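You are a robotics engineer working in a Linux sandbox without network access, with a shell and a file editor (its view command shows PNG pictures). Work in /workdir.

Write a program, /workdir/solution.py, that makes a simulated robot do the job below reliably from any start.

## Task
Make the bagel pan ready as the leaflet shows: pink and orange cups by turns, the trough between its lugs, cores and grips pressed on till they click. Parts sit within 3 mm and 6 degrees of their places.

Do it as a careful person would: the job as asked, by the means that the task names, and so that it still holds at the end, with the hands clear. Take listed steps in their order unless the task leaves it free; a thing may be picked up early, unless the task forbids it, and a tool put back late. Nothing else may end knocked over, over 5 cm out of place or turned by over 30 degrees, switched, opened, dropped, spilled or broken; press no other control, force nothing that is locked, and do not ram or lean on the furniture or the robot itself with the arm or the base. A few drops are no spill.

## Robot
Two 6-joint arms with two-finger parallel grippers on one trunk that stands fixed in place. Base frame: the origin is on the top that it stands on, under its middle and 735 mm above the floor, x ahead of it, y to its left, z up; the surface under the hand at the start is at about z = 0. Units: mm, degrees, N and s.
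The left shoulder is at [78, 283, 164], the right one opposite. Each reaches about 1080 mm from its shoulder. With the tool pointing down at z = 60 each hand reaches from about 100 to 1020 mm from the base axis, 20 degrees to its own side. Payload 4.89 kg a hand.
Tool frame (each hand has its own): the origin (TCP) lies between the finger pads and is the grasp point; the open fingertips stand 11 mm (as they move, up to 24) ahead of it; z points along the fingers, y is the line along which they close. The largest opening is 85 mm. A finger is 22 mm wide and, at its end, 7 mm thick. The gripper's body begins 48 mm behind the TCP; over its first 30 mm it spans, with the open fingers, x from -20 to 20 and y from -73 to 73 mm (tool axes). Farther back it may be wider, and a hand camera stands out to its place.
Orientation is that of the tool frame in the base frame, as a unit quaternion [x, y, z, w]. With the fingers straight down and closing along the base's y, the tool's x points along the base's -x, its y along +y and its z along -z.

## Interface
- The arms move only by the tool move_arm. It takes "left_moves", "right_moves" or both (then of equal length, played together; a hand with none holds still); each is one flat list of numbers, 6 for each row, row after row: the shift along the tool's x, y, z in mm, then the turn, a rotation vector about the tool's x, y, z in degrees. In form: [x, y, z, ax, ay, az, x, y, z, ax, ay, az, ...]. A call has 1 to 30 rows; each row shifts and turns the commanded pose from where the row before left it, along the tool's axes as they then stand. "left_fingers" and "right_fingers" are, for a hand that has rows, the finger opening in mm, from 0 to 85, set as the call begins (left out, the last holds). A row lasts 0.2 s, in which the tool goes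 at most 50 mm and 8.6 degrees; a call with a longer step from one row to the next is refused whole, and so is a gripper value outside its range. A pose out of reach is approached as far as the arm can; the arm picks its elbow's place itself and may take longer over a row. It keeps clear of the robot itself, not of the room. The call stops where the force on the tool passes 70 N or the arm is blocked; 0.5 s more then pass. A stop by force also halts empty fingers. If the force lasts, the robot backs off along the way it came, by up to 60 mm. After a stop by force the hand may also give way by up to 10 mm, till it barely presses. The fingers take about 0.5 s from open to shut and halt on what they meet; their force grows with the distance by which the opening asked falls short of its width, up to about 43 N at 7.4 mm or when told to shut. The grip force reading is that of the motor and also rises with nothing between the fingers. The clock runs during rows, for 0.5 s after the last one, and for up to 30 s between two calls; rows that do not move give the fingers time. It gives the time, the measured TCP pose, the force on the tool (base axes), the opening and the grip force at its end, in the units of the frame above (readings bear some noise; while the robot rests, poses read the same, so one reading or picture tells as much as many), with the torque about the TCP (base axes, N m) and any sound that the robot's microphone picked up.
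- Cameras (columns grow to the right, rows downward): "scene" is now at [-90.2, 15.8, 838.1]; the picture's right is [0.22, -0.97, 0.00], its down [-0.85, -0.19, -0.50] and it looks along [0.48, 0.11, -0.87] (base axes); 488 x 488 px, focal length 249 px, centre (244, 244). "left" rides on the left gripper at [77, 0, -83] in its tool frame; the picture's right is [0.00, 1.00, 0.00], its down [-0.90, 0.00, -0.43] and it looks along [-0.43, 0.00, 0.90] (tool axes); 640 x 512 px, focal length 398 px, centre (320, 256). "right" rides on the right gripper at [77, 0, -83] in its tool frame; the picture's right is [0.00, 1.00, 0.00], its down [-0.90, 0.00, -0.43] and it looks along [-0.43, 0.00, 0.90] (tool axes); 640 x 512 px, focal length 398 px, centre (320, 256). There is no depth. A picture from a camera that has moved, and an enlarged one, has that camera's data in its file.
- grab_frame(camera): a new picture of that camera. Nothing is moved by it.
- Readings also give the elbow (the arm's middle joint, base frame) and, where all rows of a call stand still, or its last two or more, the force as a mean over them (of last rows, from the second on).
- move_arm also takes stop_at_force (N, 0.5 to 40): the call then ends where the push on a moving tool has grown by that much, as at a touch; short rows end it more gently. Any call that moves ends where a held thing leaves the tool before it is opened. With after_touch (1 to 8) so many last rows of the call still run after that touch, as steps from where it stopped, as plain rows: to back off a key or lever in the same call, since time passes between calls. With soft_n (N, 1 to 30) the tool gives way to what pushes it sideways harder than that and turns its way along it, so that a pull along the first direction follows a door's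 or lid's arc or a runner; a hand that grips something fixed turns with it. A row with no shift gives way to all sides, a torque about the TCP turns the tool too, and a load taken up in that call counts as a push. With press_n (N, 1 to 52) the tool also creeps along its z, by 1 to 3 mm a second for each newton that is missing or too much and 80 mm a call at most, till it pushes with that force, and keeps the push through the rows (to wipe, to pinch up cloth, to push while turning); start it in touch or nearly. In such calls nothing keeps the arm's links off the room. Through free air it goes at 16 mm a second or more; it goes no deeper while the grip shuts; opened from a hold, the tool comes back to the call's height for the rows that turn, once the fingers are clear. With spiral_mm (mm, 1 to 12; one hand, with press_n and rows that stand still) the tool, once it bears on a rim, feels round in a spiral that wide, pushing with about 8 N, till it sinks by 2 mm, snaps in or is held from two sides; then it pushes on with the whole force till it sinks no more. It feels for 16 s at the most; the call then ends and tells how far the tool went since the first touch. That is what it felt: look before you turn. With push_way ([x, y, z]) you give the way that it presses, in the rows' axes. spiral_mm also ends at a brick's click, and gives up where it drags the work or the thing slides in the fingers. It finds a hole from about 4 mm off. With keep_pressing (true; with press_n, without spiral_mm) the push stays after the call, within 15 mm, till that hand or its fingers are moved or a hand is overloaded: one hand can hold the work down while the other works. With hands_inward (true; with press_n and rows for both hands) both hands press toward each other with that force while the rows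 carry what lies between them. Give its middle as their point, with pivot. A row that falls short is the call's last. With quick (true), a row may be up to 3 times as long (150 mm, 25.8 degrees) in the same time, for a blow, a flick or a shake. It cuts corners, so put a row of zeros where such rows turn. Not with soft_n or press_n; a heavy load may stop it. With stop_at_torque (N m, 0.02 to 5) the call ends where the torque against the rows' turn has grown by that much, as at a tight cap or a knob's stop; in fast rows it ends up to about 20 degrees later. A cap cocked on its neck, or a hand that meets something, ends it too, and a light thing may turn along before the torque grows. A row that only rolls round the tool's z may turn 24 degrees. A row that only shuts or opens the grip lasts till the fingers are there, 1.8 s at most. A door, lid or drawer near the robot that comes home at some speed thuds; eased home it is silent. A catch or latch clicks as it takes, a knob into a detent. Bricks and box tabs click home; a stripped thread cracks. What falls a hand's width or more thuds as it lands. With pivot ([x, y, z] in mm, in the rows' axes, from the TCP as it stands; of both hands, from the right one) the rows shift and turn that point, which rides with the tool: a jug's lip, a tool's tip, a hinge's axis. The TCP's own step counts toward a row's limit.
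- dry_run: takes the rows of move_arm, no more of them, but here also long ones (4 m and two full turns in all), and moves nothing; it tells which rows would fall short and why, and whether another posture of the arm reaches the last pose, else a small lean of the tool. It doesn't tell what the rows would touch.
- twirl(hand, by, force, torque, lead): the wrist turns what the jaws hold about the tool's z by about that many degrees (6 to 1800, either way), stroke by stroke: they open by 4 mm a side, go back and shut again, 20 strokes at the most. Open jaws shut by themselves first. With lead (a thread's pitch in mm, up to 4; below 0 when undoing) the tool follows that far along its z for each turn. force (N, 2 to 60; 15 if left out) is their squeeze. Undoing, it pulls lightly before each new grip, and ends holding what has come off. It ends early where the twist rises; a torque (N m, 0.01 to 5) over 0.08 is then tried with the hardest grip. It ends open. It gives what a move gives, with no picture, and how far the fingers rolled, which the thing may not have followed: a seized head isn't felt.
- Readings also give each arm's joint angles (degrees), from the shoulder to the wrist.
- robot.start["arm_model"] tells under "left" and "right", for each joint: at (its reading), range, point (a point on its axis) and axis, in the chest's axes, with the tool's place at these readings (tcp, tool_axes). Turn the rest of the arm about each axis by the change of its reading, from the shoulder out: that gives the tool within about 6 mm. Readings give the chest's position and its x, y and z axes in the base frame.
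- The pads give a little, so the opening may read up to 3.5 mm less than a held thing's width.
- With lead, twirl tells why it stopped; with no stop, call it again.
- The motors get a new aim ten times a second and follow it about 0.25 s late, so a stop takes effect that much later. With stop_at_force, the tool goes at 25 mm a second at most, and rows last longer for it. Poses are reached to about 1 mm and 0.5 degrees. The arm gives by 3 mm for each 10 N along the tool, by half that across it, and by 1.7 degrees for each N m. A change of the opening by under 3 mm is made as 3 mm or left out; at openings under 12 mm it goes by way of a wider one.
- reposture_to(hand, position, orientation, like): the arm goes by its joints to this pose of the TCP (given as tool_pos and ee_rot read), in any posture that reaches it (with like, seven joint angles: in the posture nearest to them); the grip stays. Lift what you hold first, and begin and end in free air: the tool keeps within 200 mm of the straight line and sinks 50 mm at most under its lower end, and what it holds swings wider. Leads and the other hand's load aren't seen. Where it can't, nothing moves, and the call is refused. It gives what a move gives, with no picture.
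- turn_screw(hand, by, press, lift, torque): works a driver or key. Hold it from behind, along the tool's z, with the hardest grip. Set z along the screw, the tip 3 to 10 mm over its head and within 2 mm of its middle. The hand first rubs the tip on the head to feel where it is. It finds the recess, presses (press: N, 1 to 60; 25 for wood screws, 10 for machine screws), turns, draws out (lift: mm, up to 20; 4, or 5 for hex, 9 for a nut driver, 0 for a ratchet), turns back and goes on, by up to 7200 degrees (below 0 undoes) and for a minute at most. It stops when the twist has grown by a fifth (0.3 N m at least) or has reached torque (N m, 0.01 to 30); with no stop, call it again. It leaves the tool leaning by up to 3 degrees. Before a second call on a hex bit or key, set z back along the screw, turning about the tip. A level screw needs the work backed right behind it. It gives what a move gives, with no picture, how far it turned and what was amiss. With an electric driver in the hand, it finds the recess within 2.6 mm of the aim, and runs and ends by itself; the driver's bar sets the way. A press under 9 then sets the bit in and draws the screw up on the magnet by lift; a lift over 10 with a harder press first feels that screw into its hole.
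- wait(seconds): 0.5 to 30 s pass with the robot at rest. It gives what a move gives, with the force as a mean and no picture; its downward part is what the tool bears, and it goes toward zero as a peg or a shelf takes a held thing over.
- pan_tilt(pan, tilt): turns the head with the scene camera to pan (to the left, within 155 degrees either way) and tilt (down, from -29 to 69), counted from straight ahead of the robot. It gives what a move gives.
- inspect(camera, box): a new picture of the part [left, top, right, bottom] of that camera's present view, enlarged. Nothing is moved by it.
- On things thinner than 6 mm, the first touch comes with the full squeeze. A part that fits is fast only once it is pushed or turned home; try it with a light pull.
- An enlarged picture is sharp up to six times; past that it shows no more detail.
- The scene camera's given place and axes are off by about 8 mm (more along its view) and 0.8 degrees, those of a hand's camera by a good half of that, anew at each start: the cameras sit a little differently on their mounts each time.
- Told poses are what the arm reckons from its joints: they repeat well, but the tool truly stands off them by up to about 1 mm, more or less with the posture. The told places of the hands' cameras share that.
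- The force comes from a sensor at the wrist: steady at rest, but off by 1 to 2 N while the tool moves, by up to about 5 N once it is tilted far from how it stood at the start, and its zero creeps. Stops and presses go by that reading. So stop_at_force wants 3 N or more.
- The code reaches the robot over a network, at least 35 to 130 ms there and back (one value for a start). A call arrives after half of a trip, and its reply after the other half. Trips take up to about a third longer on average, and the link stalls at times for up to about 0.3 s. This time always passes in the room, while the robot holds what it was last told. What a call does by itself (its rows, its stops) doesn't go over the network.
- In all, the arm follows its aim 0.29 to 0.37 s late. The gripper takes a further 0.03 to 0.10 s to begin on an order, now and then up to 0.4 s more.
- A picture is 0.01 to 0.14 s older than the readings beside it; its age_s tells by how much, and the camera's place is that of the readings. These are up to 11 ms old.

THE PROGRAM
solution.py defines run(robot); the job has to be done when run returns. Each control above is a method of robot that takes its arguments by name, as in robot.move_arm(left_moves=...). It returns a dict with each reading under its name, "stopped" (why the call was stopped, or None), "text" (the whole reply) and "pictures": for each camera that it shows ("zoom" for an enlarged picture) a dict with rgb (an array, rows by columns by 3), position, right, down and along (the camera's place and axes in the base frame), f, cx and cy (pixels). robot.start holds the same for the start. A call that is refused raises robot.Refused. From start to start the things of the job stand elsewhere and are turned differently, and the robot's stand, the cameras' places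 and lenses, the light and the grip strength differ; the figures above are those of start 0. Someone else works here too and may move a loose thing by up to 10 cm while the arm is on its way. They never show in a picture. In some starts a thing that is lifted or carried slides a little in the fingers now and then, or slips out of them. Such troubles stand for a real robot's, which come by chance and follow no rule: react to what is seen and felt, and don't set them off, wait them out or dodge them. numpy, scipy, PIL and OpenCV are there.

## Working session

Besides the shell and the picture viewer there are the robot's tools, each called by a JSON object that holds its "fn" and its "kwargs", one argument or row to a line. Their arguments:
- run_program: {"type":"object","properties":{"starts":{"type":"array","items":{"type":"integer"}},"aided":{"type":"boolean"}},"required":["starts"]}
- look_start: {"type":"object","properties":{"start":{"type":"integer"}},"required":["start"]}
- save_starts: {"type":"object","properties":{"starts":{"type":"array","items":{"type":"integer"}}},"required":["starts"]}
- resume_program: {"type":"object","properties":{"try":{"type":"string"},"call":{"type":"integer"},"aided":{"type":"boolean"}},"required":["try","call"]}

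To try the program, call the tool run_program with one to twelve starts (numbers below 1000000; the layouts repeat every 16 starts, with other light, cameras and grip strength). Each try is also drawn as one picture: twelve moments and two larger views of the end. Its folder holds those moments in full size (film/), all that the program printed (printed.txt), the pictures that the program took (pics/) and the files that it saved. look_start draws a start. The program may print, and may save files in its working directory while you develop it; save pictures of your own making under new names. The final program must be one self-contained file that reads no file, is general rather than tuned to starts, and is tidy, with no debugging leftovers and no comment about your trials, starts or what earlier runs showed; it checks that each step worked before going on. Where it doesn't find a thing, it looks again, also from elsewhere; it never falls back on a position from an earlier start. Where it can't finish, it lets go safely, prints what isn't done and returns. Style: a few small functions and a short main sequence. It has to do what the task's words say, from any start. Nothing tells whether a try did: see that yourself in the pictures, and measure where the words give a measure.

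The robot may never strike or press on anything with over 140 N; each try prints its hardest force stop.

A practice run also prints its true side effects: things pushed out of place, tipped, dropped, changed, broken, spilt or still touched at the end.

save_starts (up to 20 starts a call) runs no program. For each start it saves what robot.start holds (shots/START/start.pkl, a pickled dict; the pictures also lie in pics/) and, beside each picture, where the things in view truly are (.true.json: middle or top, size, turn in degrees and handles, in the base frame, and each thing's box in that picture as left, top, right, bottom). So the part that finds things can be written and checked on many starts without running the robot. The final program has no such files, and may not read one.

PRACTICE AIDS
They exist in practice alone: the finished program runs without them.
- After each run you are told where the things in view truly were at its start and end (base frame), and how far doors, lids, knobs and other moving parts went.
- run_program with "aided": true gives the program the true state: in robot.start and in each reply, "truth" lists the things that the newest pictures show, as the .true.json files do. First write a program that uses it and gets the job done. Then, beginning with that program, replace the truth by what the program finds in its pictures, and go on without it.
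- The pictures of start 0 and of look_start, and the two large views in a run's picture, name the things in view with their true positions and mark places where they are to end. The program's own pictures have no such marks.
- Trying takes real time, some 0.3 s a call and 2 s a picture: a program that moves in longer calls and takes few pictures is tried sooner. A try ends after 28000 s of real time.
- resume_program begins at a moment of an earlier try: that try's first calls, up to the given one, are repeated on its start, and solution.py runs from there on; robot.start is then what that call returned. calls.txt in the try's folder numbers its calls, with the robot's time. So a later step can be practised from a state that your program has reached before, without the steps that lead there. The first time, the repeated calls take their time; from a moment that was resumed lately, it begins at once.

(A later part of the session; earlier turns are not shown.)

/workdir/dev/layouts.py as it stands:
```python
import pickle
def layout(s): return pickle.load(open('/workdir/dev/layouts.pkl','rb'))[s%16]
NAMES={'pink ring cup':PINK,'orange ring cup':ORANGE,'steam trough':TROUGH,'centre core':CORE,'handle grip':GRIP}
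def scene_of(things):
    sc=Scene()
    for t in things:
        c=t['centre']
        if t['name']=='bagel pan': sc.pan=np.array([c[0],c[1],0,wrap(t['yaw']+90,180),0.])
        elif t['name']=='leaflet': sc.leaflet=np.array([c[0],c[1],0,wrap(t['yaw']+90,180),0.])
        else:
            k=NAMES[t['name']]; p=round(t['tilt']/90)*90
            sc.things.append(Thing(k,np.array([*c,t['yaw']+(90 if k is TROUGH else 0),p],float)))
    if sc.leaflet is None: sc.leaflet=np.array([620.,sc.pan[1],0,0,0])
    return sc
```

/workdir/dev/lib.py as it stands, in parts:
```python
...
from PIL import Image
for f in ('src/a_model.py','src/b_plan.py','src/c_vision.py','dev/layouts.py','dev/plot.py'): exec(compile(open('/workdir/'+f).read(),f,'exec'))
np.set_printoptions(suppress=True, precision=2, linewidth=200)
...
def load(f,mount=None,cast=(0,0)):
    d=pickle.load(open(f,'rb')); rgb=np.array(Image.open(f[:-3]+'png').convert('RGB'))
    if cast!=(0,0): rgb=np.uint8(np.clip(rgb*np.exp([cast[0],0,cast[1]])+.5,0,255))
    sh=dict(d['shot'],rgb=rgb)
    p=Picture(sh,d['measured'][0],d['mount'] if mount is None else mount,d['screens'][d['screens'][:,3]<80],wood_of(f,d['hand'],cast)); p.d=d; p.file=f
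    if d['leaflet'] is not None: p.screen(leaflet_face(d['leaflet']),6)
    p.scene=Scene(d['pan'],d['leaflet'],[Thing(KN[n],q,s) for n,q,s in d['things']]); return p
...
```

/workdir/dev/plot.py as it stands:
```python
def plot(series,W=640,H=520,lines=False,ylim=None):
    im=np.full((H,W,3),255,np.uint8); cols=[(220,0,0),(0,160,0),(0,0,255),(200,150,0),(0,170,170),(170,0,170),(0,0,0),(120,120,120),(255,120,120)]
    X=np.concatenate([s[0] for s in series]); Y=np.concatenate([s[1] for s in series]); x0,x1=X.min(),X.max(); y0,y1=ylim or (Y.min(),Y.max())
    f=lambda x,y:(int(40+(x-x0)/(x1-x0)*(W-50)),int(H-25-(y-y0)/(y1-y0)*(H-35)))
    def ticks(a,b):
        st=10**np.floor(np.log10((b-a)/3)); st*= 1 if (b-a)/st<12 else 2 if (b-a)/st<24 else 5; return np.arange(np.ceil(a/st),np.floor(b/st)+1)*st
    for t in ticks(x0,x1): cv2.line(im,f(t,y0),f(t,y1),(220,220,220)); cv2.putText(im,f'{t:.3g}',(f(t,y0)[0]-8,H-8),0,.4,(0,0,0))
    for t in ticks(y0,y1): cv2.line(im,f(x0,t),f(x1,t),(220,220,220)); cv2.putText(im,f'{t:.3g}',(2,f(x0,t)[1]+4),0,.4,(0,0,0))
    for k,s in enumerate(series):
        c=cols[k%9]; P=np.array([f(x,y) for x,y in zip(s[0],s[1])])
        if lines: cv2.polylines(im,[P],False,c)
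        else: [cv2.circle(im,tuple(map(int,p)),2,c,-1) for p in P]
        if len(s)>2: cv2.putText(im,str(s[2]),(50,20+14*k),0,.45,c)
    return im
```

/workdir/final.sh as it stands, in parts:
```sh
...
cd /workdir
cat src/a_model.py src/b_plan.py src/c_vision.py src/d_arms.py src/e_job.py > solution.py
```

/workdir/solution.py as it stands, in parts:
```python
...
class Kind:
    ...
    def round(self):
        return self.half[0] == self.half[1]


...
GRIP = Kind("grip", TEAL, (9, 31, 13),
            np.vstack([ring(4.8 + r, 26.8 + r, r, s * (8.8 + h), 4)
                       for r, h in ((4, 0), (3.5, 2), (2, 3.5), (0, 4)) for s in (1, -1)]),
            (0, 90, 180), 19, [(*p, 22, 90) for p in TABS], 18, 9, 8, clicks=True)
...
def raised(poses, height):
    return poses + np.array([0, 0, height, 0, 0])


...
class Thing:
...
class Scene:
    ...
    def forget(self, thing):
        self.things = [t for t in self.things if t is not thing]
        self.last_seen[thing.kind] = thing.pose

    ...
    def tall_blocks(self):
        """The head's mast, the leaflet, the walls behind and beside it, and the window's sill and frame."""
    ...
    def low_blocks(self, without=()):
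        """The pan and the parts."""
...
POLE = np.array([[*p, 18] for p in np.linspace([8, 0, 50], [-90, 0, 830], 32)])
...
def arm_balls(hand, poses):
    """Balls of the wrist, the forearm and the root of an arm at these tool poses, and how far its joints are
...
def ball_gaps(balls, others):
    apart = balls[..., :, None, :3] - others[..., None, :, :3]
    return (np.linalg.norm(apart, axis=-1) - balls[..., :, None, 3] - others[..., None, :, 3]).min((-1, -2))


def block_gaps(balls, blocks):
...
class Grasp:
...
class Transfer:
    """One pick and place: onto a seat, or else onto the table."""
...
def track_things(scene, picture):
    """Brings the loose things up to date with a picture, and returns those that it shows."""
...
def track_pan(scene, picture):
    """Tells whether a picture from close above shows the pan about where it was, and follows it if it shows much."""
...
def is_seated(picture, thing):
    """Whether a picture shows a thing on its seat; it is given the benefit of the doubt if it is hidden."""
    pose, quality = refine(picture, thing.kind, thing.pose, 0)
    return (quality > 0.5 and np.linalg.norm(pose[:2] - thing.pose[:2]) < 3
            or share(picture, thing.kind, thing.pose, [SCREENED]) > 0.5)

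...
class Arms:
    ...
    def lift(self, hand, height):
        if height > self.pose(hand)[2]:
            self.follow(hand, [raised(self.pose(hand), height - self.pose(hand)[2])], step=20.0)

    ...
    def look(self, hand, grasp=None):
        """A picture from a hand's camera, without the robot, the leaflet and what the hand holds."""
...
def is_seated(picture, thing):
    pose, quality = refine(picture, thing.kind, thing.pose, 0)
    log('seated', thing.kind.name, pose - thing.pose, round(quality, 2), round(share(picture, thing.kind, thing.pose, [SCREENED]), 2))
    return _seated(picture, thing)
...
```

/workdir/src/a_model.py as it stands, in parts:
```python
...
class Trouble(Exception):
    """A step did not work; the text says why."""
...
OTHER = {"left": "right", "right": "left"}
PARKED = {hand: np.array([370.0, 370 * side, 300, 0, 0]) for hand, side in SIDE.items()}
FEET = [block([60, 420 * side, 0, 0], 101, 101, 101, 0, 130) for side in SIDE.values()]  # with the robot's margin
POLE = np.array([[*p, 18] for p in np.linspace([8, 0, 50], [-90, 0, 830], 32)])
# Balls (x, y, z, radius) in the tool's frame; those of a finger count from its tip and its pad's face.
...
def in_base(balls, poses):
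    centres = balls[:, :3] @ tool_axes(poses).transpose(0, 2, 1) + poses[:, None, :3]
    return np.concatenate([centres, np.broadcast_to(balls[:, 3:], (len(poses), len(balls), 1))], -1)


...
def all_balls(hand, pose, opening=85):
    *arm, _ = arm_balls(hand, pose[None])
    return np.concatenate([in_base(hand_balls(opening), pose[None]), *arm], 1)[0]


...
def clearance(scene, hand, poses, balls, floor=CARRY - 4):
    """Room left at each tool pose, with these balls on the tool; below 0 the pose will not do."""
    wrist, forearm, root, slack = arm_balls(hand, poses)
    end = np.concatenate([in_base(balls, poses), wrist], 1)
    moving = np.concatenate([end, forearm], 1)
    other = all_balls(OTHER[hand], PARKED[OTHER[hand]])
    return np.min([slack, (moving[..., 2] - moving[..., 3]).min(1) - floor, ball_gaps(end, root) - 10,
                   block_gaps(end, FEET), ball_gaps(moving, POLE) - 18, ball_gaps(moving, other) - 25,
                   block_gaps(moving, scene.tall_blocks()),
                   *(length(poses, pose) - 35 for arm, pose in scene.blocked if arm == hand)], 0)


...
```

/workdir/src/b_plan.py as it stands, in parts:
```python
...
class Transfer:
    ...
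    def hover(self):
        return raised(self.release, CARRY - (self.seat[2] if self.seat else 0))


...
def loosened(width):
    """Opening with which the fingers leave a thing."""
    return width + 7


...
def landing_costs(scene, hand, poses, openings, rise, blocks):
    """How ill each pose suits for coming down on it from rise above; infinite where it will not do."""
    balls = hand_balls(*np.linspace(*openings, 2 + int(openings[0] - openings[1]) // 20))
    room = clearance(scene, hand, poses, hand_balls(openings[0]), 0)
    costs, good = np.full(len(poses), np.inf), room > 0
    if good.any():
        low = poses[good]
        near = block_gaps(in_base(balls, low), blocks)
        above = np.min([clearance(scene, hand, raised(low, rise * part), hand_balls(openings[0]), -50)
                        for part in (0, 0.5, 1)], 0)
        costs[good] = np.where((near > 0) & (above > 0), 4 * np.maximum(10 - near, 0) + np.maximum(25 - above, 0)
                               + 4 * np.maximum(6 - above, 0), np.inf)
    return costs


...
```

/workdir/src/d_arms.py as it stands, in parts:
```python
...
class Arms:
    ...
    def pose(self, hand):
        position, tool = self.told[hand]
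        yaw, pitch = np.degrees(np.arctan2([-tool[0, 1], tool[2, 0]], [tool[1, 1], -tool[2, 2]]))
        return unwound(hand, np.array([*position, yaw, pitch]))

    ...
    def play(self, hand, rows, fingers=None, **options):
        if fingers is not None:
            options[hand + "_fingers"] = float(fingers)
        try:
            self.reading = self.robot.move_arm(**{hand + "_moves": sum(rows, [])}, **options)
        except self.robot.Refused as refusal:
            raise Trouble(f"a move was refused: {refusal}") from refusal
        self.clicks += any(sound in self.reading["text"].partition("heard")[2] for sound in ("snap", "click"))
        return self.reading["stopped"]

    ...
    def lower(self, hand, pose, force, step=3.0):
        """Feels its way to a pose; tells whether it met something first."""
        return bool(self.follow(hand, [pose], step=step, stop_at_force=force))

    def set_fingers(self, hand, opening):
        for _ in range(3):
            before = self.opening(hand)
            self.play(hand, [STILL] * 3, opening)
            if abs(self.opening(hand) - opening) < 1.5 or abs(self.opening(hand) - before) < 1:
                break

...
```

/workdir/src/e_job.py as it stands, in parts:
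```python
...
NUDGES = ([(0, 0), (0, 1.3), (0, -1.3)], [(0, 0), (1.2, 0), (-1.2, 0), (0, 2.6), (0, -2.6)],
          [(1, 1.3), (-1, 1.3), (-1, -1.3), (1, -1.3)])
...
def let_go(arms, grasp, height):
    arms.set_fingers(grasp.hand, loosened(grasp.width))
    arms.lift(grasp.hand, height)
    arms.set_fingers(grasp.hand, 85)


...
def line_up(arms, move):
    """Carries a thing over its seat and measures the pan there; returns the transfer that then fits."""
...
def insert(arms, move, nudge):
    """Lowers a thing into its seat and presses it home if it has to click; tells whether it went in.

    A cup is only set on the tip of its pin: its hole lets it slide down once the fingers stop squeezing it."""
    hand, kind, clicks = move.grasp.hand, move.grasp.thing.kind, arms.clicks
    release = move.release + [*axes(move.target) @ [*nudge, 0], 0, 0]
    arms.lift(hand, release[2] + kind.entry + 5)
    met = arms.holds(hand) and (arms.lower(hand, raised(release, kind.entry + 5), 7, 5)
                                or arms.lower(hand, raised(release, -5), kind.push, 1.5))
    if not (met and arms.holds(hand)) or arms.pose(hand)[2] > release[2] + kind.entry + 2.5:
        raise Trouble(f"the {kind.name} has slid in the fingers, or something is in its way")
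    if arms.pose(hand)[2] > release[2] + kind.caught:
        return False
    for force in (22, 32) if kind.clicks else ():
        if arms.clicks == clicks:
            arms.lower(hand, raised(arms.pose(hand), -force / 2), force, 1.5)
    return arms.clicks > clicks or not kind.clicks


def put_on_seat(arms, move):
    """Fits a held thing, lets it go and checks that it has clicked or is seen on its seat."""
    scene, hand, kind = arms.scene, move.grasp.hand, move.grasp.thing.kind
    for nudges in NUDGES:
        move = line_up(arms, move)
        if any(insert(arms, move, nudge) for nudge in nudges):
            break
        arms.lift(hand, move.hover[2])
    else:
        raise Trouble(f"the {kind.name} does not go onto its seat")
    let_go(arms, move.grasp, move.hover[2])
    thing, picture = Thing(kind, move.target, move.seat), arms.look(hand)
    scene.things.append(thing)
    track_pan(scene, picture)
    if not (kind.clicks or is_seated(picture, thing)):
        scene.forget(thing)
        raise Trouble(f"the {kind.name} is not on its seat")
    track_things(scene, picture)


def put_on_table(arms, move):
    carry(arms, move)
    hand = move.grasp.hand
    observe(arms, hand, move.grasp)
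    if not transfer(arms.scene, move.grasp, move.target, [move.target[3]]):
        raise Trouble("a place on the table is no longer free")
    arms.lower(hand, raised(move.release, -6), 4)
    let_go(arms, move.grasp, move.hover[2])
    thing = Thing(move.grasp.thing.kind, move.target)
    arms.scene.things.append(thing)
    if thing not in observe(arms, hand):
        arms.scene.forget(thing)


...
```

```bash
cd /workdir; python3 - <<'EOF'
def rep(p,a,b):
    s=open(p).read(); assert a in s,(p,a); open(p,'w').write(s.replace(a,b))
rep('src/d_arms.py','''        self.clicks += any(sound in self.reading["text"].partition("heard")[2] for sound in ("snap", "click"))
''','''        heard = self.reading["text"].partition("heard")[2]
        self.clicks += ("snap" in heard or "click" in heard) - ("pop" in heard)
''')
rep('src/e_job.py','''def put_on_seat(arms, move):
''','''def leave(arms, move):
    """Lets go of a fitted thing and tells whether it stays fast; if it pops off, the fingers take it again."""
    hand, clicks, low = move.grasp.hand, arms.clicks, arms.pose(move.grasp.hand)
    let_go(arms, move.grasp, move.hover[2])
    if arms.clicks == clicks or not move.grasp.thing.kind.clicks:
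        return True
    arms.set_fingers(hand, loosened(move.grasp.width))
    arms.lower(hand, low, 7, 5)
    arms.set_fingers(hand, 0)
    return False


def put_on_seat(arms, move):
''')
rep('src/e_job.py','''        if any(insert(arms, move, nudge) for nudge in nudges):
''','''        if any(insert(arms, move, nudge) for nudge in nudges) and leave(arms, move):
''')
rep('src/e_job.py','''        raise Trouble(f"the {kind.name} does not go onto its seat")
    let_go(arms, move.grasp, move.hover[2])
''','''        raise Trouble(f"the {kind.name} does not go onto its seat")
''')
EOF
cat dev/resume.py; cat dev/x_resume.py 2>/dev/null; grep -n "look" runs/036_start156/log.txt | tail -6 | cut -c1-150; grep "MOVE" runs/036_start156/log.txt | tail -1; tail -25 runs/036_start156/calls.txt | cut -c1-100
```

```text
"""resume.py RUNDIR PIC [extra.py]: builds a solution.py that goes on from that picture's state; prints the call number"""
import pickle,sys,glob
d,n=sys.argv[1],int(sys.argv[2]); k=pickle.load(open(f'runs/{d}/p{n:03d}.pkl','rb')); mounts={}
for f in sorted(glob.glob(f'runs/{d}/p[0-9]*.pkl'),key=lambda f:int(f.split('/p')[-1][:-4])):
    q=pickle.load(open(f,'rb')); mounts[q['hand']]=q['mount'].tolist()
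st=dict(pan=k['pan'].tolist(),leaflet=k['leaflet'].tolist(),things=[(a,b.tolist(),c) for a,b,c in k['things']],mounts=mounts)
src=''.join(open(f).read() for f in sorted(glob.glob('src/*.py')))
extra=''.join(open(f).read() for f in sys.argv[3:])
open('solution.py','w').write(src+f'\nSTATE={st!r}\n'+open('dev/x_resume.py').read()+extra+open('dev/proxy.py').read())

def run(robot):
    robot.start['pictures'] = {h: robot.grab_frame(camera=h)['pictures'][h] for h in SIDE}
    r = robot.wait(seconds=0.5); r['pictures'] = robot.start['pictures']; robot.start = r
    KN = {k.name: k for k in KINDS}
    scene = Scene(np.array(STATE['pan']), np.array(STATE['leaflet']), [Thing(KN[n], np.array(p), s) for n, p, s in STATE['things']])
    arms = Arms(robot, scene)
    arms.mounts = {h: np.array(m) for h, m in STATE['mounts'].items()}
    try:
        fit_all(arms)
    except Trouble as trouble:
        print("Not done:", trouble)
387:406 look right [221.92 -63.22  82.84  92.19  -0.03] handle grip [221.0, -64.0, 68.0] yaw -88.0 tilt 0 rel [ 0.69  0.86 15.4 ]
395:413 look right [221.92 -63.11  82.54  92.27  -0.03] handle grip [221.0, -64.0, 35.0] yaw -88.0 tilt 0 rel [ 0.52  1.15 47.4 ]
399:419 look left [ 400.4  -216.5    87.72   -8.11   10.  ] handle grip [397.0, -216.0, 13.0] yaw -98.0 tilt 0 rel [-9.09  0.17 73.74]
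406:427 look left [213.26 229.37  88.59   2.08  10.  ] handle grip [210.0, 229.0, 67.0] yaw -88.0 tilt 0 rel [-1.51 -0.2  21.87]
414:434 look left [212.54 229.23  88.71   2.54   9.98] handle grip [210.0, 229.0, 36.0] yaw -88.0 tilt 0 rel [-6.75 -0.17 52.83]
416:437 look left [285.52  82.14 179.64  -0.08  25.02] centre core [276.0, 85.0, 26.0] yaw -75.0 tilt 0 rel [-56.4    2.89 142.54]
MOVE grip left [ 397.62 -216.04   13.     81.82    0.  ] [ 400.22 -216.41   33.94   -8.18   10.  ] -> [211.13 229.3   35.    92.13   0.  ] [213.76 229.4   55.94   2.13  10.  ] (0, 146.5, 22, 90) 87
417 598.7 s dry_run
418 602.8 s move_arm
419 602.9 s grab_frame
420 604.3 s move_arm
421 607.5 s move_arm
422 609.0 s move_arm
423 610.4 s move_arm
424 611.9 s move_arm
425 612.0 s dry_run
426 615.5 s move_arm
427 615.6 s grab_frame
428 617.2 s move_arm
429 621.3 s move_arm
430 623.1 s move_arm
431 624.9 s move_arm
432 626.2 s move_arm
433 627.9 s move_arm
434 628.0 s grab_frame
435 628.3 s dry_run
436 630.3 s move_arm
437 630.3 s grab_frame
438 630.8 s dry_run
439 633.5 s move_arm
440 633.6 s dry_run
441 634.7 s move_arm
```

```bash
cd /workdir; python3 - <<'EOF'
p='src/e_job.py'; s=open(p).read()
a=s.index('    for force in (22, 32) if kind.clicks else ():'); b=s.index('def put_on_table')
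s=s[:a]+'''    return not kind.clicks or press_home(arms, hand, clicks)


def press_home(arms, hand, clicks):
    """Presses a held thing down till more than so many catches hold; tells whether they do."""
    for force in (22, 32):
        if arms.clicks <= clicks:
            arms.lower(hand, raised(arms.pose(hand), -force / 2), force, 1.5)
    return arms.clicks > clicks


def leave(arms, move):
    """Lets go of a fitted thing, and presses it home again if its catch pops open; tells whether all catches hold."""
    hand, clicks, low = move.grasp.hand, arms.clicks, arms.pose(move.grasp.hand)
    let_go(arms, move.grasp, move.hover[2])
    for _ in range(3):
        if arms.clicks < clicks:
            arms.set_fingers(hand, loosened(move.grasp.width))
            arms.lower(hand, low, 7, 5)
            arms.set_fingers(hand, 0)
            press_home(arms, hand, clicks - 1)
            let_go(arms, move.grasp, move.hover[2])
    return arms.clicks >= clicks


def put_on_seat(arms, move):
    """Fits a held thing, lets it go and checks that it has clicked or is seen on its seat."""
    scene, hand, kind = arms.scene, move.grasp.hand, move.grasp.thing.kind
    for nudges in NUDGES:
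        move = line_up(arms, move)
        if any(insert(arms, move, nudge) for nudge in nudges):
            break
        arms.lift(hand, move.hover[2])
    else:
        raise Trouble(f"the {kind.name} does not go onto its seat")
    fast = leave(arms, move)
    thing, picture = Thing(kind, move.target, move.seat), arms.look(hand)
    scene.things.append(thing)
    track_pan(scene, picture)
    if not (fast if kind.clicks else is_seated(picture, thing)):
        scene.forget(thing)
        raise Trouble(f"the {kind.name} is not on its seat")
    track_things(scene, picture)


'''+s[b:]
open(p,'w').write(s)
EOF
cat > /tmp/x_pop.py <<'EOF'

def fit_all(arms):
    th = Thing(GRIP, np.array([397.62, -216.04, 13, 81.82, 0]))
    g = Grasp('left', th, np.array([400.22, -216.41, 33.94, -8.18, 10]), 18.0)
    move = Transfer(g, np.array([212.7, 229.1, 56.0, 2.1, 10]), np.array([211.13, 229.3, 35, 92.13, 0]), (0, 146.5, 22, 90), 0)
    arms.clicks = 8
    print('leave', leave(arms, move), arms.clicks, arms.reading['text'][:0])
    arms.look('left')
EOF
sed -i 's/    r = robot.wait(seconds=0.5); r\[.pictures.\] = robot.start\[.pictures.\]; robot.start = r/&/' dev/x_resume.py; python3 dev/resume.py 036_start156 427 /tmp/x_pop.py
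python3 - <<'EOF'
s=open('/workdir/solution.py').read()
s=s.replace("    r = robot.wait(seconds=0.5); r['pictures'] = robot.start['pictures']; robot.start = r\n","")
open('/workdir/solution.py','w').write(s)
EOF
```

```text
(no output)
```

{"fn": "resume_program", "kwargs": {
  "try": "036_start156",
  "call": 430,
  "aided": true
}}

```text
start 156: the program ran to its end; ended at 641 s after 14 calls; force stops 0; side effects: none; picture: runs/037_start156/film.png
truly, at the start (base frame, mm): bagel pan middle [215.0, 83.0, 20.0], turned -88.0 degrees; orange ring cup middle [218.0, 286.0, 12.0], turned -99.0 degrees; pink ring cup middle [302.0, 395.0, 12.0], turned -98.0 degrees; orange ring cup middle [191.0, 392.0, 12.0], turned -105.0 degrees; pink ring cup middle [348.0, 293.0, 12.0], turned -89.0 degrees; orange ring cup middle [396.0, 433.0, 12.0], turned 160.0 degrees; steam trough middle [315.0, -203.0, 12.0], turned -96.0 degrees; centre core middle [131.0, -167.0, 10.0], turned -53.0 degrees; centre core middle [139.0, -252.0, 10.0], turned -116.0 degrees; handle grip middle [481.0, -168.0, 13.0], turned -114.0 degrees; handle grip middle [397.0, -216.0, 13.0], turned -98.0 degrees; leaflet middle [517.0, 116.0, 133.0], turned -89.0 degrees
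truly, at the end (base frame, mm): bagel pan middle [216.0, 83.0, 20.0], turned -88.0 degrees; pink ring cup middle [153.0, 168.0, 16.0], turned -97.0 degrees; orange ring cup middle [272.0, 173.0, 16.0], turned -58.0 degrees; pink ring cup middle [159.0, -8.0, 16.0], turned -96.0 degrees; orange ring cup middle [155.0, 81.0, 16.0], turned -119.0 degrees; pink ring cup middle [276.0, 85.0, 16.0], turned -91.0 degrees; orange ring cup middle [279.0, -3.0, 16.0], turned 176.0 degrees; steam trough middle [216.0, 83.0, 16.0], turned -88.0 degrees; centre core middle [152.0, 168.0, 26.0], turned -125.0 degrees; centre core middle [272.0, 173.0, 26.0], turned -130.0 degrees; centre core middle [276.0, 85.0, 26.0], turned -75.0 degrees; handle grip middle [221.0, -64.0, 35.0], turned -88.0 degrees; handle grip middle [210.0, 229.0, 35.0], turned -88.0 degrees; leaflet middle [517.0, 116.0, 133.0], turned -89.0 degrees
leave True 8
```

```bash
cd /workdir; cut -c1-170 runs/037_start156/log.txt; grep -h "hardest press" runs/0[23]*_start*/log.txt | cut -c1-330 | head -5; grep -l "hardest press" runs/0[23]*_start*/log.txt
```

```text
THINGS [('trough', array([216.57,  82.9 ,  16.  ,   2.13,   0.  ])), ('pink cup', array([276.53,  85.13,  16.  ,   2.13,   0.  ])), ('pink cup', array([159.88,  -7.27,  1
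3 t625.0 left n3 {'left_fingers': 25.0} [212.5, 229.2, 56.9] F [0.7, -0.5, -0.3] w 25.3 0.1 heard: pop
4 t626.3 left n3 {} [212.4, 229.4, 88.6] F [0.5, -0.6, -0.9] w 25.3 0.0
5 t628.1 left n3 {'left_fingers': 85.0} [212.4, 229.4, 88.6] F [0.4, -0.4, -1.2] w 85.1 0.1
6 t629.8 left n3 {'left_fingers': 25.0} [212.4, 229.4, 88.5] F [0.4, -0.5, -1.0] w 24.9 0.1
7 t632.1 left n8 {'stop_at_force': 7} [212.7, 229.2, 57.0] F [0.1, -0.9, 0.2] w 24.9 0.0
8 t633.7 left n3 {'left_fingers': 0.0} [212.7, 229.2, 57.0] F [0.1, -0.7, 0.4] w 18.1 24.7
9 t635.0 left n3 {'left_fingers': 0.0} [212.7, 229.2, 57.0] F [0.1, -0.9, 0.5] w 18.1 24.7
10 t636.7 left n9 {'stop_at_force': 22} [212.7, 229.3, 55.8] F [-0.9, -0.4, 0.4] w 18.1 25.1 heard: snap stopped in row 5 (left hand): the force on the tool changed by as
11 t638.2 left n3 {'left_fingers': 25.0} [212.7, 229.2, 55.7] F [0.3, -0.6, 0.5] w 25.3 0.0
12 t639.6 left n3 {} [212.5, 229.2, 88.5] F [0.5, -0.7, -0.6] w 25.3 0.0
13 t641.3 left n3 {'left_fingers': 85.0} [212.5, 229.2, 88.4] F [0.4, -0.6, -0.5] w 85.1 0.0
14 look left [212.64 229.27  88.15   2.21  10.21] handle grip [210.0, 229.0, 35.0] yaw -88.0 tilt 0 rel [-6.99 -0.5  53.  ]
real 26 cpu 1
10 t559.4 right n7 {'right_fingers': 30.0} [323.4, -337.0, 132.9] F [-3.3, -8.9, 0.3] w 30.0 0.1 the right wrist leant on something, up to 47 N hardest press of base, trunk or arm so far: 47 N stops so far: 1 stopped in row 5 (right hand): the arm was blocked (hand on something outside); the commanded pose is now the measured on
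12 t564.8 right n24 {} [185.0, -389.5, 48.5] F [-3.8, -9.3, 0.8] w 30.0 0.0 right hand out of reach, approached as far as the arm can: row 23 (row 23: the arm would meet the robot's body; short by 8.0 mm and 0.0 degrees) the right wrist leant on something, up to 31 N hardest press of base, trunk or arm so far: 47 N stops so far:
14 t565.9 right n5 {} [185.1, -389.3, 49.4] F [-3.7, -9.0, 0.8] w 30.0 0.1 right hand out of reach, approached as far as the arm can: row 1 (row 1: the arm would meet the robot's body; short by 7.0 mm and 0.0 degrees) hardest press of base, trunk or arm so far: 47 N stops so far: 1
15 t567.4 right n4 {} [288.7, -386.6, 63.7] F [-4.0, -9.5, 0.4] w 30.0 0.0 hardest press of base, trunk or arm so far: 47 N stops so far: 1
16 t568.7 right n7 {'right_fingers': 30.0} [310.4, -352.5, 108.3] F [-3.6, -9.7, 1.1] w 30.0 0.2 the right wrist leant on something, up to 57 N hardest press of base, trunk or arm so far: 47 N stops so far: 2 stopped in row 4 (right hand): the arm was blocked; the commanded pose is now the measured one
runs/024_start43/log.txt
runs/035_start137/log.txt
```

```bash
cd /workdir; n=$(grep -n "hardest press" runs/035_start137/log.txt | head -1 | cut -d: -f1); sed -n "$((n-6)),+9p" runs/035_start137/log.txt | cut -c1-360; grep "hardest press" runs/035_start137/log.txt | grep -o "hardest press[^N]*N" | sort | uniq -c; grep -l "leant\|blocked" runs/0[23]*_start*/log.txt
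```

```text
418 t639.4 left n12 {'stop_at_force': 7} [430.2, -150.6, 25.2] F [0.0, 0.2, 2.2] w 73.2 0.0
419 t641.0 left n3 {'left_fingers': 0.0} [430.3, -150.6, 25.2] F [-0.1, 0.5, 2.0] w 62.0 43.9
420 t642.5 left n3 {'left_fingers': 0.0} [430.3, -150.6, 25.2] F [-0.4, 0.8, 2.0] w 62.0 43.9
421 t644.1 left n4 {} [429.8, -150.4, 79.7] F [0.0, 0.2, 1.3] w 62.0 43.4
423 t648.2 left n15 {} [479.0, -104.2, 76.8] F [0.7, -2.4, -2.9] w 62.0 44.0
424 look left [ 479.25 -104.2    76.64 -165.04   60.04] handle grip [494.0, -100.0, 67.0] yaw -165.0 tilt 0 rel [-0.74 -0.25 18.39]
425 t652.4 left n22 {'stop_at_force': 4} [480.6, -105.3, 42.4] F [0.7, -2.3, -2.7] w 62.0 43.7 the left forearm leant on something, up to 54 N hardest press of base, trunk or arm so far: 43 N stops so far: 1 stopped in row 17 (left hand): the arm was blocked (forearm on something outside); the commanded pose is now the measured one
426 t654.0 left n3 {'left_fingers': 69.0} [480.9, -105.6, 42.7] F [0.8, -2.5, -2.4] w 69.2 0.1 the left forearm leant on something, up to 13 N hardest press of base, trunk or arm so far: 43 N stops so far: 1
427 t655.4 left n3 {} [480.7, -104.9, 75.8] F [1.0, -2.6, -2.7] w 69.2 0.0 the left forearm leant on something, up to 13 N hardest press of base, trunk or arm so far: 43 N stops so far: 1
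428 t657.1 left n3 {'left_fingers': 85.0} [480.7, -104.9, 75.8] F [0.8, -2.6, -2.7] w 85.2 0.1 hardest press of base, trunk or arm so far: 43 N stops so far: 1
     22 hardest press of base, trunk or arm so far: 43 N
runs/023_start43/log.txt
runs/024_start43/log.txt
runs/035_start137/log.txt
```

```bash
cd /workdir; grep "MOVE grip" runs/035_start137/log.txt | cut -c1-200; cat > dev/t35.py <<'EOF'
exec(open('/workdir/dev/lib.py').read())
p=load('runs/035_start137/p424.pkl'); sc=p.scene
pose=p.d['poses']['left'].copy(); pose[2]=42.4; print(pose, sc.leaflet, p.d['poses']['right'])
w,f,r,sl=arm_balls('left',pose[None]); print(w[0].round(),f[0].round(),sl)
print([block_gaps(f,[k]).round(1)[0] for k in sc.tall_blocks()], ball_gaps(f,POLE), block_gaps(np.concatenate([w,f],1),sc.low_blocks()))
EOF
python3 dev/t35.py
cat > /tmp/x_j.py <<'EOF'
import numpy as np
from PIL import Image
def run(robot):
    r = robot.wait(seconds=0.5)
    for k in ('left_joint angles','left_elbow','left_tool_pos'): print(k, r.get(k))
    robot.pan_tilt(pan=20, tilt=69)
    Image.fromarray(robot.grab_frame(camera='scene')['pictures']['scene']['rgb']).save('s.png')
EOF
cp /tmp/x_j.py solution.py
```

```text
MOVE grip right [ 555.96 -132.58   13.     74.13    0.  ] [ 555.96 -132.58   34.17  -15.87    0.  ] -> [296.88 -39.64  35.    98.85   0.  ] [296.88 -39.64  56.17   8.85   0.  ] (0, -146.5, 22, 90) 34
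MOVE grip right [446.87 -76.38   9.   163.53  90.  ] [446.87 -76.38  26.77  73.53   0.  ] -> [ 420. -150.    9.    0.   90.] [ 420.   -150.     26.77  -90.      0.  ] None 16
MOVE grip left [ 420.16 -150.19    9.      0.19   90.  ] [ 429.34 -150.16   24.4  -179.81  -30.  ] -> [ 495. -100.   13.   15.    0.] [ 480.12 -103.99   22.18 -165.     60.  ] None 96
MOVE grip right [ 495.53 -101.76   13.     14.87    0.  ] [ 495.53 -101.76   34.17  104.87    0.  ] -> [251.82 249.87  35.    98.85   0.  ] [251.82 249.87  56.17 188.85   0.  ] (0, 146.5, 22, 90) 58
[ 479.25 -104.2    42.4  -165.04   60.04] [594.38 176.25   0.     0.5    0.  ] [ 369.82 -369.79  300.03   -0.07    0.07]
[[ 250. -118.  137.   50.]
 [ 224.  -77.  111.   50.]] [[231. 158. 452.  55.]
 [248. 129. 396.  55.]
 [265. 100. 340.  55.]
 [283.  71. 284.  55.]
 [300.  42. 228.  55.]
 [318.  14. 172.  55.]
 [335. -15. 116.  55.]
 [282. -50. 116.  50.]] [40.78]
[np.float64(193.1), np.float64(145.9), np.float64(141.0), np.float64(304.3), np.float64(563.4), np.float64(248.5), np.float64(282.5)] [216.41] [14.47]
```

{"fn": "resume_program", "kwargs": {
  "try": "035_start137",
  "call": 425
}}

```text
start 137: the program ran to its end; ended at 655 s after 3 calls; force stops 0; side effects: rp grip0 is still touched; rp grip1 is still touched; picture: runs/038_start137/film.png
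truly, at the start (base frame, mm): bagel pan middle [274.0, 105.0, 20.0], turned -81.0 degrees; pink ring cup middle [216.0, 322.0, 12.0], turned -96.0 degrees; orange ring cup middle [315.0, 325.0, 12.0], turned -97.0 degrees; pink ring cup middle [344.0, 444.0, 12.0], turned -75.0 degrees; pink ring cup middle [407.0, 328.0, 12.0], turned -29.0 degrees; orange ring cup middle [448.0, 456.0, 12.0], turned -84.0 degrees; steam trough middle [384.0, -210.0, 12.0], turned -96.0 degrees; centre core middle [179.0, -126.0, 17.0], turned -124.0 degrees; centre core middle [125.0, -161.0, 17.0], turned -79.0 degrees; centre core middle [242.0, -223.0, 10.0], turned 103.0 degrees; centre core middle [278.0, -95.0, 17.0], turned -75.0 degrees; centre core middle [189.0, -182.0, 17.0], turned -108.0 degrees; centre core middle [297.0, -291.0, 10.0], turned 128.0 degrees; handle grip middle [447.0, -76.0, 9.0], turned -16.0 degrees; handle grip middle [556.0, -133.0, 13.0], turned -106.0 degrees; leaflet middle [595.0, 177.0, 133.0], turned -89.0 degrees
truly, at the end (base frame, mm): bagel pan middle [275.0, 103.0, 20.0], turned -81.0 degrees; pink ring cup middle [229.0, 7.0, 16.0], turned -44.0 degrees; pink ring cup middle [335.0, 113.0, 16.0], turned -27.0 degrees; orange ring cup middle [348.0, 26.0, 16.0], turned -86.0 degrees; centre core middle [229.0, 7.0, 26.0], turned -83.0 degrees; handle grip middle [496.0, -101.0, 33.0], turned -165.0 degrees; leaflet middle [595.0, 177.0, 133.0], turned -89.0 degrees
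left_joint angles [56.9, 47.7, 0.0, 101.3, 177.7, 145.5, -123.1]
left_elbow [226.0, 153.1, 450.0]
left_tool_pos [480.6, -105.3, 42.4]
```

```bash
cd /workdir; ls runs/038_start137/film | tail -3; python3 - <<'EOF'
from PIL import Image
im=Image.open('/workdir/runs/038_start137/film.png'); print(im.size)
w,h=im.size; im.crop((0,int(h*.5),w,h)).save('/workdir/pics/a.png')
EOF
```

```text
09_474s.png
10_652s.png
11_655s.png
(1280, 1000)
```

View /workdir/pics/a.png

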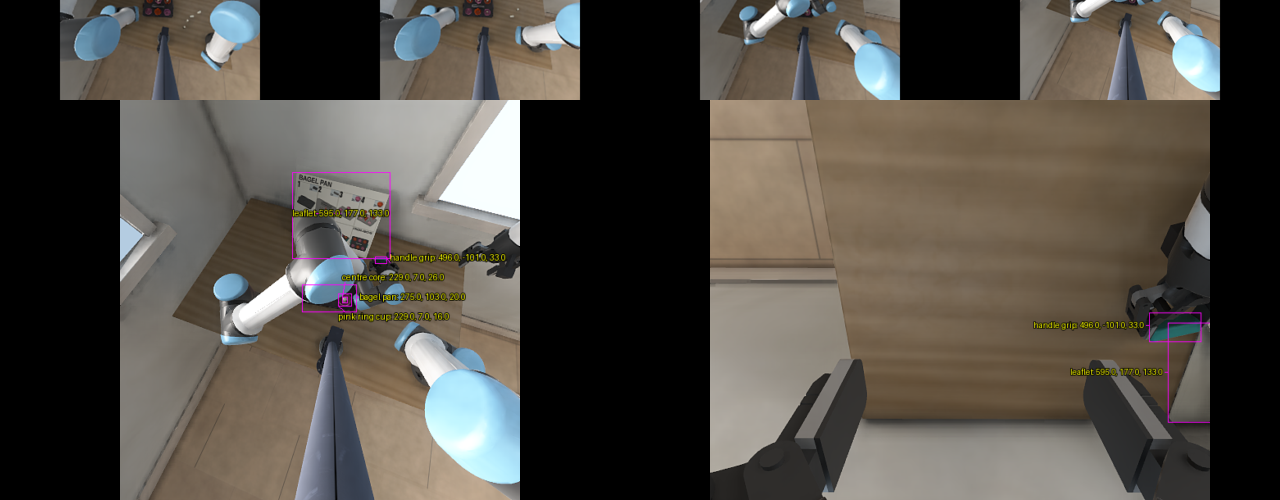

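```bash
cd /workdir; ls shots | head -3; cat > dev/t36.py <<'EOF'
import pickle,glob,numpy as np
from scipy.spatial.transform import Rotation as R
np.set_printoptions(suppress=True,precision=2,linewidth=200)
s=pickle.load(open(sorted(glob.glob('shots/*/start.pkl'))[0],'rb')); m=s['arm_model']['left']
print(type(m), m if not isinstance(m,dict) else {k:(v if k!='joints' else len(v)) for k,v in m.items()})
J=m['joints'] if 'joints' in m else None
for j in J: print(j)
EOF
python3 dev/t36.py | cut -c1-400
```

```text
0
1
10
<class 'dict'> {'at': [-7.5, -2.88, 0.0, 102.85, 99.99, 89.96, -7.53], 'range': [[-170.0, 170.0], [-95.0, 112.0], [0.0, 0.0], [2.0, 164.0], [-66.0, 273.0], [-170.0, 170.0], [-175.0, 175.0]], 'point': [[60.0, 420.0, 0.0], [78.0, 283.2, 0.0], [78.0, 283.2, 0.0], [39.8, 410.3, 424.5], [422.5, 460.6, 356.6], [439.1, 334.7, 356.6], [538.3, 347.7, 256.7]], 'axis': [[0.0, 0.0, -1.0], [-0.1305, 0.9915, 0.Traceback (most recent call last):
  File "/workdir/dev/t36.py", line 7, in <module>
    for j in J: print(j)
             ^
TypeError: 'NoneType' object is not iterable
```

```bash
cd /workdir; cat > dev/t36.py <<'EOF'
exec(open('/workdir/dev/lib.py').read())
R=Rotation
s=pickle.load(open('shots/0/start.pkl','rb')); m=s['arm_model']['left']
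q=[56.9, 47.7, 0.0, 101.3, 177.7, 145.5, -123.1]
P=np.array(m['point']+[m['tcp']],float); A=np.array(m['axis'],float)
for i in range(7):
    r=R.from_rotvec(A[i]/np.linalg.norm(A[i])*(q[i]-m['at'][i]),degrees=True)
    P[i+1:]=r.apply(P[i+1:]-P[i])+P[i]; A[i+1:]=r.apply(A[i+1:]) if i<6 else A[i+1:]
print((P+[0,0,163.8]).round()); print(A)
EOF
python3 dev/t36.py; grep -h -B1 -A1 "leant" runs/023_start43/log.txt runs/024_start43/log.txt | cut -c1-200 | head -8
```

```text
[[ 60. 420. 164.]
 [-56. 345. 164.]
 [-56. 345. 164.]
 [ nan  nan  nan]
 [ nan  nan  nan]
 [ nan  nan  nan]
 [ nan  nan  nan]
 [ nan  nan  nan]]
[[ 0.    0.   -1.  ]
 [ 0.84  0.55  0.  ]
 [ 0.    0.    0.  ]
 [  nan   nan   nan]
 [  nan   nan   nan]
 [  nan   nan   nan]
 [  nan   nan   nan]]
TRY 2.7 60 [ 178.59 -392.1    44.6     2.7    60.  ]
10 t559.4 right n7 {'right_fingers': 30.0} [323.4, -337.0, 132.9] F [-3.3, -8.9, 0.3] w 30.0 0.1 the right wrist leant on something, up to 47 N hardest press of base, trunk or arm so far: 47 N stops s
stopped in row 5 (right hand): the arm was blocked (hand on something outside); the commanded pose is now the measured one
--
right hand would fall short: row 18 (row 18: the arm would meet the robot's body; short by 7.0 mm and 0.0 degrees; no clear posture reaches the last pose from here; it does with the tool turned by [-1
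12 t564.8 right n24 {} [185.0, -389.5, 48.5] F [-3.8, -9.3, 0.8] w 30.0 0.0 right hand out of reach, approached as far as the arm can: row 23 (row 23: the arm would meet the robot's body; short by 8.0
RESULT None [ 185.   -389.5    48.5     2.66   59.58] [ 96.  54.  20. 133. 147.] [-16.7, 6.1, 0.0, 141.5, 89.4, 106.5, -10.2]
--/workdir/dev/t36.py:7: RuntimeWarning: invalid value encountered in divide
  r=R.from_rotvec(A[i]/np.linalg.norm(A[i])*(q[i]-m['at'][i]),degrees=True)
```

```bash
cd /workdir; sed -i 's#A\[i\]/np.linalg.norm(A\[i\])#A[i]#' dev/t36.py; python3 dev/t36.py
```

```text
[[  60.  420.  164.]
 [ -56.  345.  164.]
 [ -56.  345.  164.]
 [ 226.  153.  450.]
 [ 336.  -16.  114.]
 [ 230.  -86.  114.]
 [ 361. -137.  112.]
 [ 481. -105.   42.]]
[[ 0.    0.   -1.  ]
 [ 0.84  0.55  0.  ]
 [ 0.    0.    0.  ]
 [ 0.84  0.55  0.  ]
 [-0.84 -0.55 -0.  ]
 [ 0.48 -0.73  0.48]
 [-0.84 -0.22  0.5 ]]
```

```bash
cd /workdir; cp /tmp/plan.txt /tmp/plan_old.txt; python3 - <<'EOF'
def rep(p,a,b):
    s=open(p).read(); assert a in s,(p,a); open(p,'w').write(s.replace(a,b))
rep('src/a_model.py','''POLE = np.array''','''ARM_MARGIN = 20.0  # kept between the room and the balls of an arm's links
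POLE = np.array''')
rep('src/a_model.py','''    moving = np.concatenate([end, forearm], 1)
    other = all_balls(OTHER[hand], PARKED[OTHER[hand]])
    return np.min([slack, (moving[..., 2] - moving[..., 3]).min(1) - floor, ball_gaps(end, root) - 10,
                   block_gaps(end, FEET), ball_gaps(moving, POLE) - 18, ball_gaps(moving, other) - 25,
                   block_gaps(moving, scene.tall_blocks()),
''','''    moving = np.concatenate([end, forearm], 1)
    padded = np.concatenate([end, forearm + [0, 0, 0, ARM_MARGIN]], 1)
    other = all_balls(OTHER[hand], PARKED[OTHER[hand]])
    return np.min([slack, (padded[..., 2] - padded[..., 3]).min(1) - floor, ball_gaps(end, root) - 10,
                   block_gaps(end, FEET), ball_gaps(moving, POLE) - 18, ball_gaps(moving, other) - 25,
                   block_gaps(padded, scene.tall_blocks()),
''')
rep('src/b_plan.py','''        near = block_gaps(in_base(balls, low), blocks)
''','''        links = np.concatenate(arm_balls(hand, low)[:2], 1) + [0, 0, 0, ARM_MARGIN]
        near = block_gaps(np.concatenate([in_base(balls, low), links], 1), blocks)
''')
EOF
(python3 dev/t10.py 12 3 12 4 0 6 8 10 14 > /tmp/plan_a.txt 2>&1 &); timeout 570 python3 dev/t10.py 12 11 2 5 1 7 9 13 15 > /tmp/plan_b.txt 2>&1; cat /tmp/plan_[ab].txt | wc -l; cat /tmp/plan_[ab].txt | grep -E "BAD|D!|M!" | sed 's/ tR.*FAIL/ FAIL/' | cut -c1-200; echo old; grep -E "BAD|D!|M!" /tmp/plan_old.txt | cut -c1-60
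```

```text
192
3 10 BAD grip [ 526.53 -244.8    13.    -30.65    0.  ]  FAIL grip [array([ 526.53, -244.8 ,   13.  ,  -30.65,    0.  ])] (0, -146.5, 22, 90) pan [238.   3.   0.   2.   0.] leaflet [469.  42.   0.   0
2 7 BAD pan [213.1  -10.11   0.   -96.59   0.  ]  FAIL grip [array([ 395., -200.,   13.,  105.,    0.])] (0, -146.5, 22, 90) pan [213.1  -10.11   0.   -96.59   0.  ] leaflet [588.   0.   0.   0.   0.]
2 11 BAD pan [208.7   -8.47   0.   -84.85   0.  ]  FAIL grip [array([ 395., -200.,   13.,  105.,    0.])] (0, -146.5, 22, 90) pan [208.7   -8.47   0.   -84.85   0.  ] leaflet [588.   0.   0.   0.   0.
old
3 10 BAD grip [ 526.53 -244.8    13.    -30.65    0.  ]  tR 
2 11 BAD pan [208.7   -8.47   0.   -84.85   0.  ]  tR pL pL 
```

```bash
cd /workdir; cat runs/0{28,31,33,34,35,36}_start*/log.txt | grep -E "^[0-9]+ t[0-9]" | sed -E 's/^.* w [0-9.]+ [0-9.-]+ ?//; s/[0-9.]+/N/g; s/(left|right) (hand|forearm|wrist)/H \2/g' | cut -c1-170 | sort | uniq -c | sort -rn | head -30; cat runs/0{28,31,33,34,35,36}_start*/log.txt | grep "^TROUBLE" | sed -E 's/[0-9.]+/N/g' | cut -c1-90 | sort | uniq -c | sort -rn | head -30
```

```text
  17921 
    834 stopped in row N (H hand): the force on the tool changed by as much as was asked; the commanded pose now lies on the row's line, as far along as 
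    512 heard: snap stopped in row N (H hand): the force on the tool changed by as much as was asked; the commanded pose now lies on the row's line, as far along as t
    435 stopped in row N (H hand): the force on the tool changed by as much as was asked; the commanded pose now lies on the row's line, as far along as th
    147 stopped in row N (H hand): the force on the tool changed by as much as was asked; the commanded pose now lies on the row's line, as far along as t
     20 heard: snap
     17 hardest press of base, trunk or arm so far: N N stops so far: N
     16 heard: snap stopped in row N (H hand): the force on the tool changed by as much as was asked; the commanded pose now lies on the row's line, as far along as th
     13 stopped in row N (H hand): the held thing left the tool; the commanded pose is now the measured one
     10 H hand out of reach, approached as far as the arm can: row N (row N: the arm would meet the robot's body; short by N mm and N degrees)
      2 the H forearm leant on something, up to N N hardest press of base, trunk or arm so far: N N stops so far: N
      1 the H forearm leant on something, up to N N hardest press of base, trunk or arm so far: N N stops so far: N stopped in row N (H hand): the arm was blocked (forearm on som
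      1 heard: snap stopped in row N (H hand): the force on the tool changed by as much as was asked; the commanded pose now lies on the row's line, as far along as 
      1 heard: snap hardest press of base, trunk or arm so far: N N stops so far: N stopped in row N (H hand): the force on the tool changed by as much as was asked; the commande
      1 heard: pop
      1 hardest press of base, trunk or arm so far: N N stops so far: N stopped in row N (H hand): the force on the tool changed by as much as was asked; the commanded pose now l
     33 TROUBLE no grip is where a hand can take it
     21 TROUBLE the core is not where it was
     12 TROUBLE the fingers did not get hold of the core
     10 TROUBLE no core is where a hand can take it
      7 TROUBLE the grip has to be taken another way
      7 TROUBLE a part could not be carried to its place
      5 TROUBLE the fingers did not get hold of the pink cup
      5 TROUBLE the core has to be taken another way
      3 TROUBLE the pink cup is not where it was
      3 TROUBLE the pink cup has slid in the fingers, or something is in its way
      3 TROUBLE the orange cup is not where it was
      3 TROUBLE the orange cup has to be taken another way
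      3 TROUBLE the fingers did not get hold of the orange cup
      3 TROUBLE stopped in row N (right hand): the held thing left the tool; the commanded pose is
      3 TROUBLE a place on the table is no longer free
      2 TROUBLE the trough does not go onto its seat
      2 TROUBLE the fingers did not get hold of the trough
      1 TROUBLE the trough is not where it was
      1 TROUBLE the trough has slid in the fingers, or something is in its way
      1 TROUBLE the pink cup is not on its seat
      1 TROUBLE the pink cup has to be taken another way
      1 TROUBLE the pink cup does not go onto its seat
      1 TROUBLE the orange cup has slid in the fingers, or something is in its way
      1 TROUBLE the orange cup does not go onto its seat
      1 TROUBLE the grip is not where it was
      1 TROUBLE the fingers did not get hold of the grip
      1 TROUBLE the arm fell short
      1 TROUBLE stopped in row N (left hand): the held thing left the tool; the commanded pose is 
```

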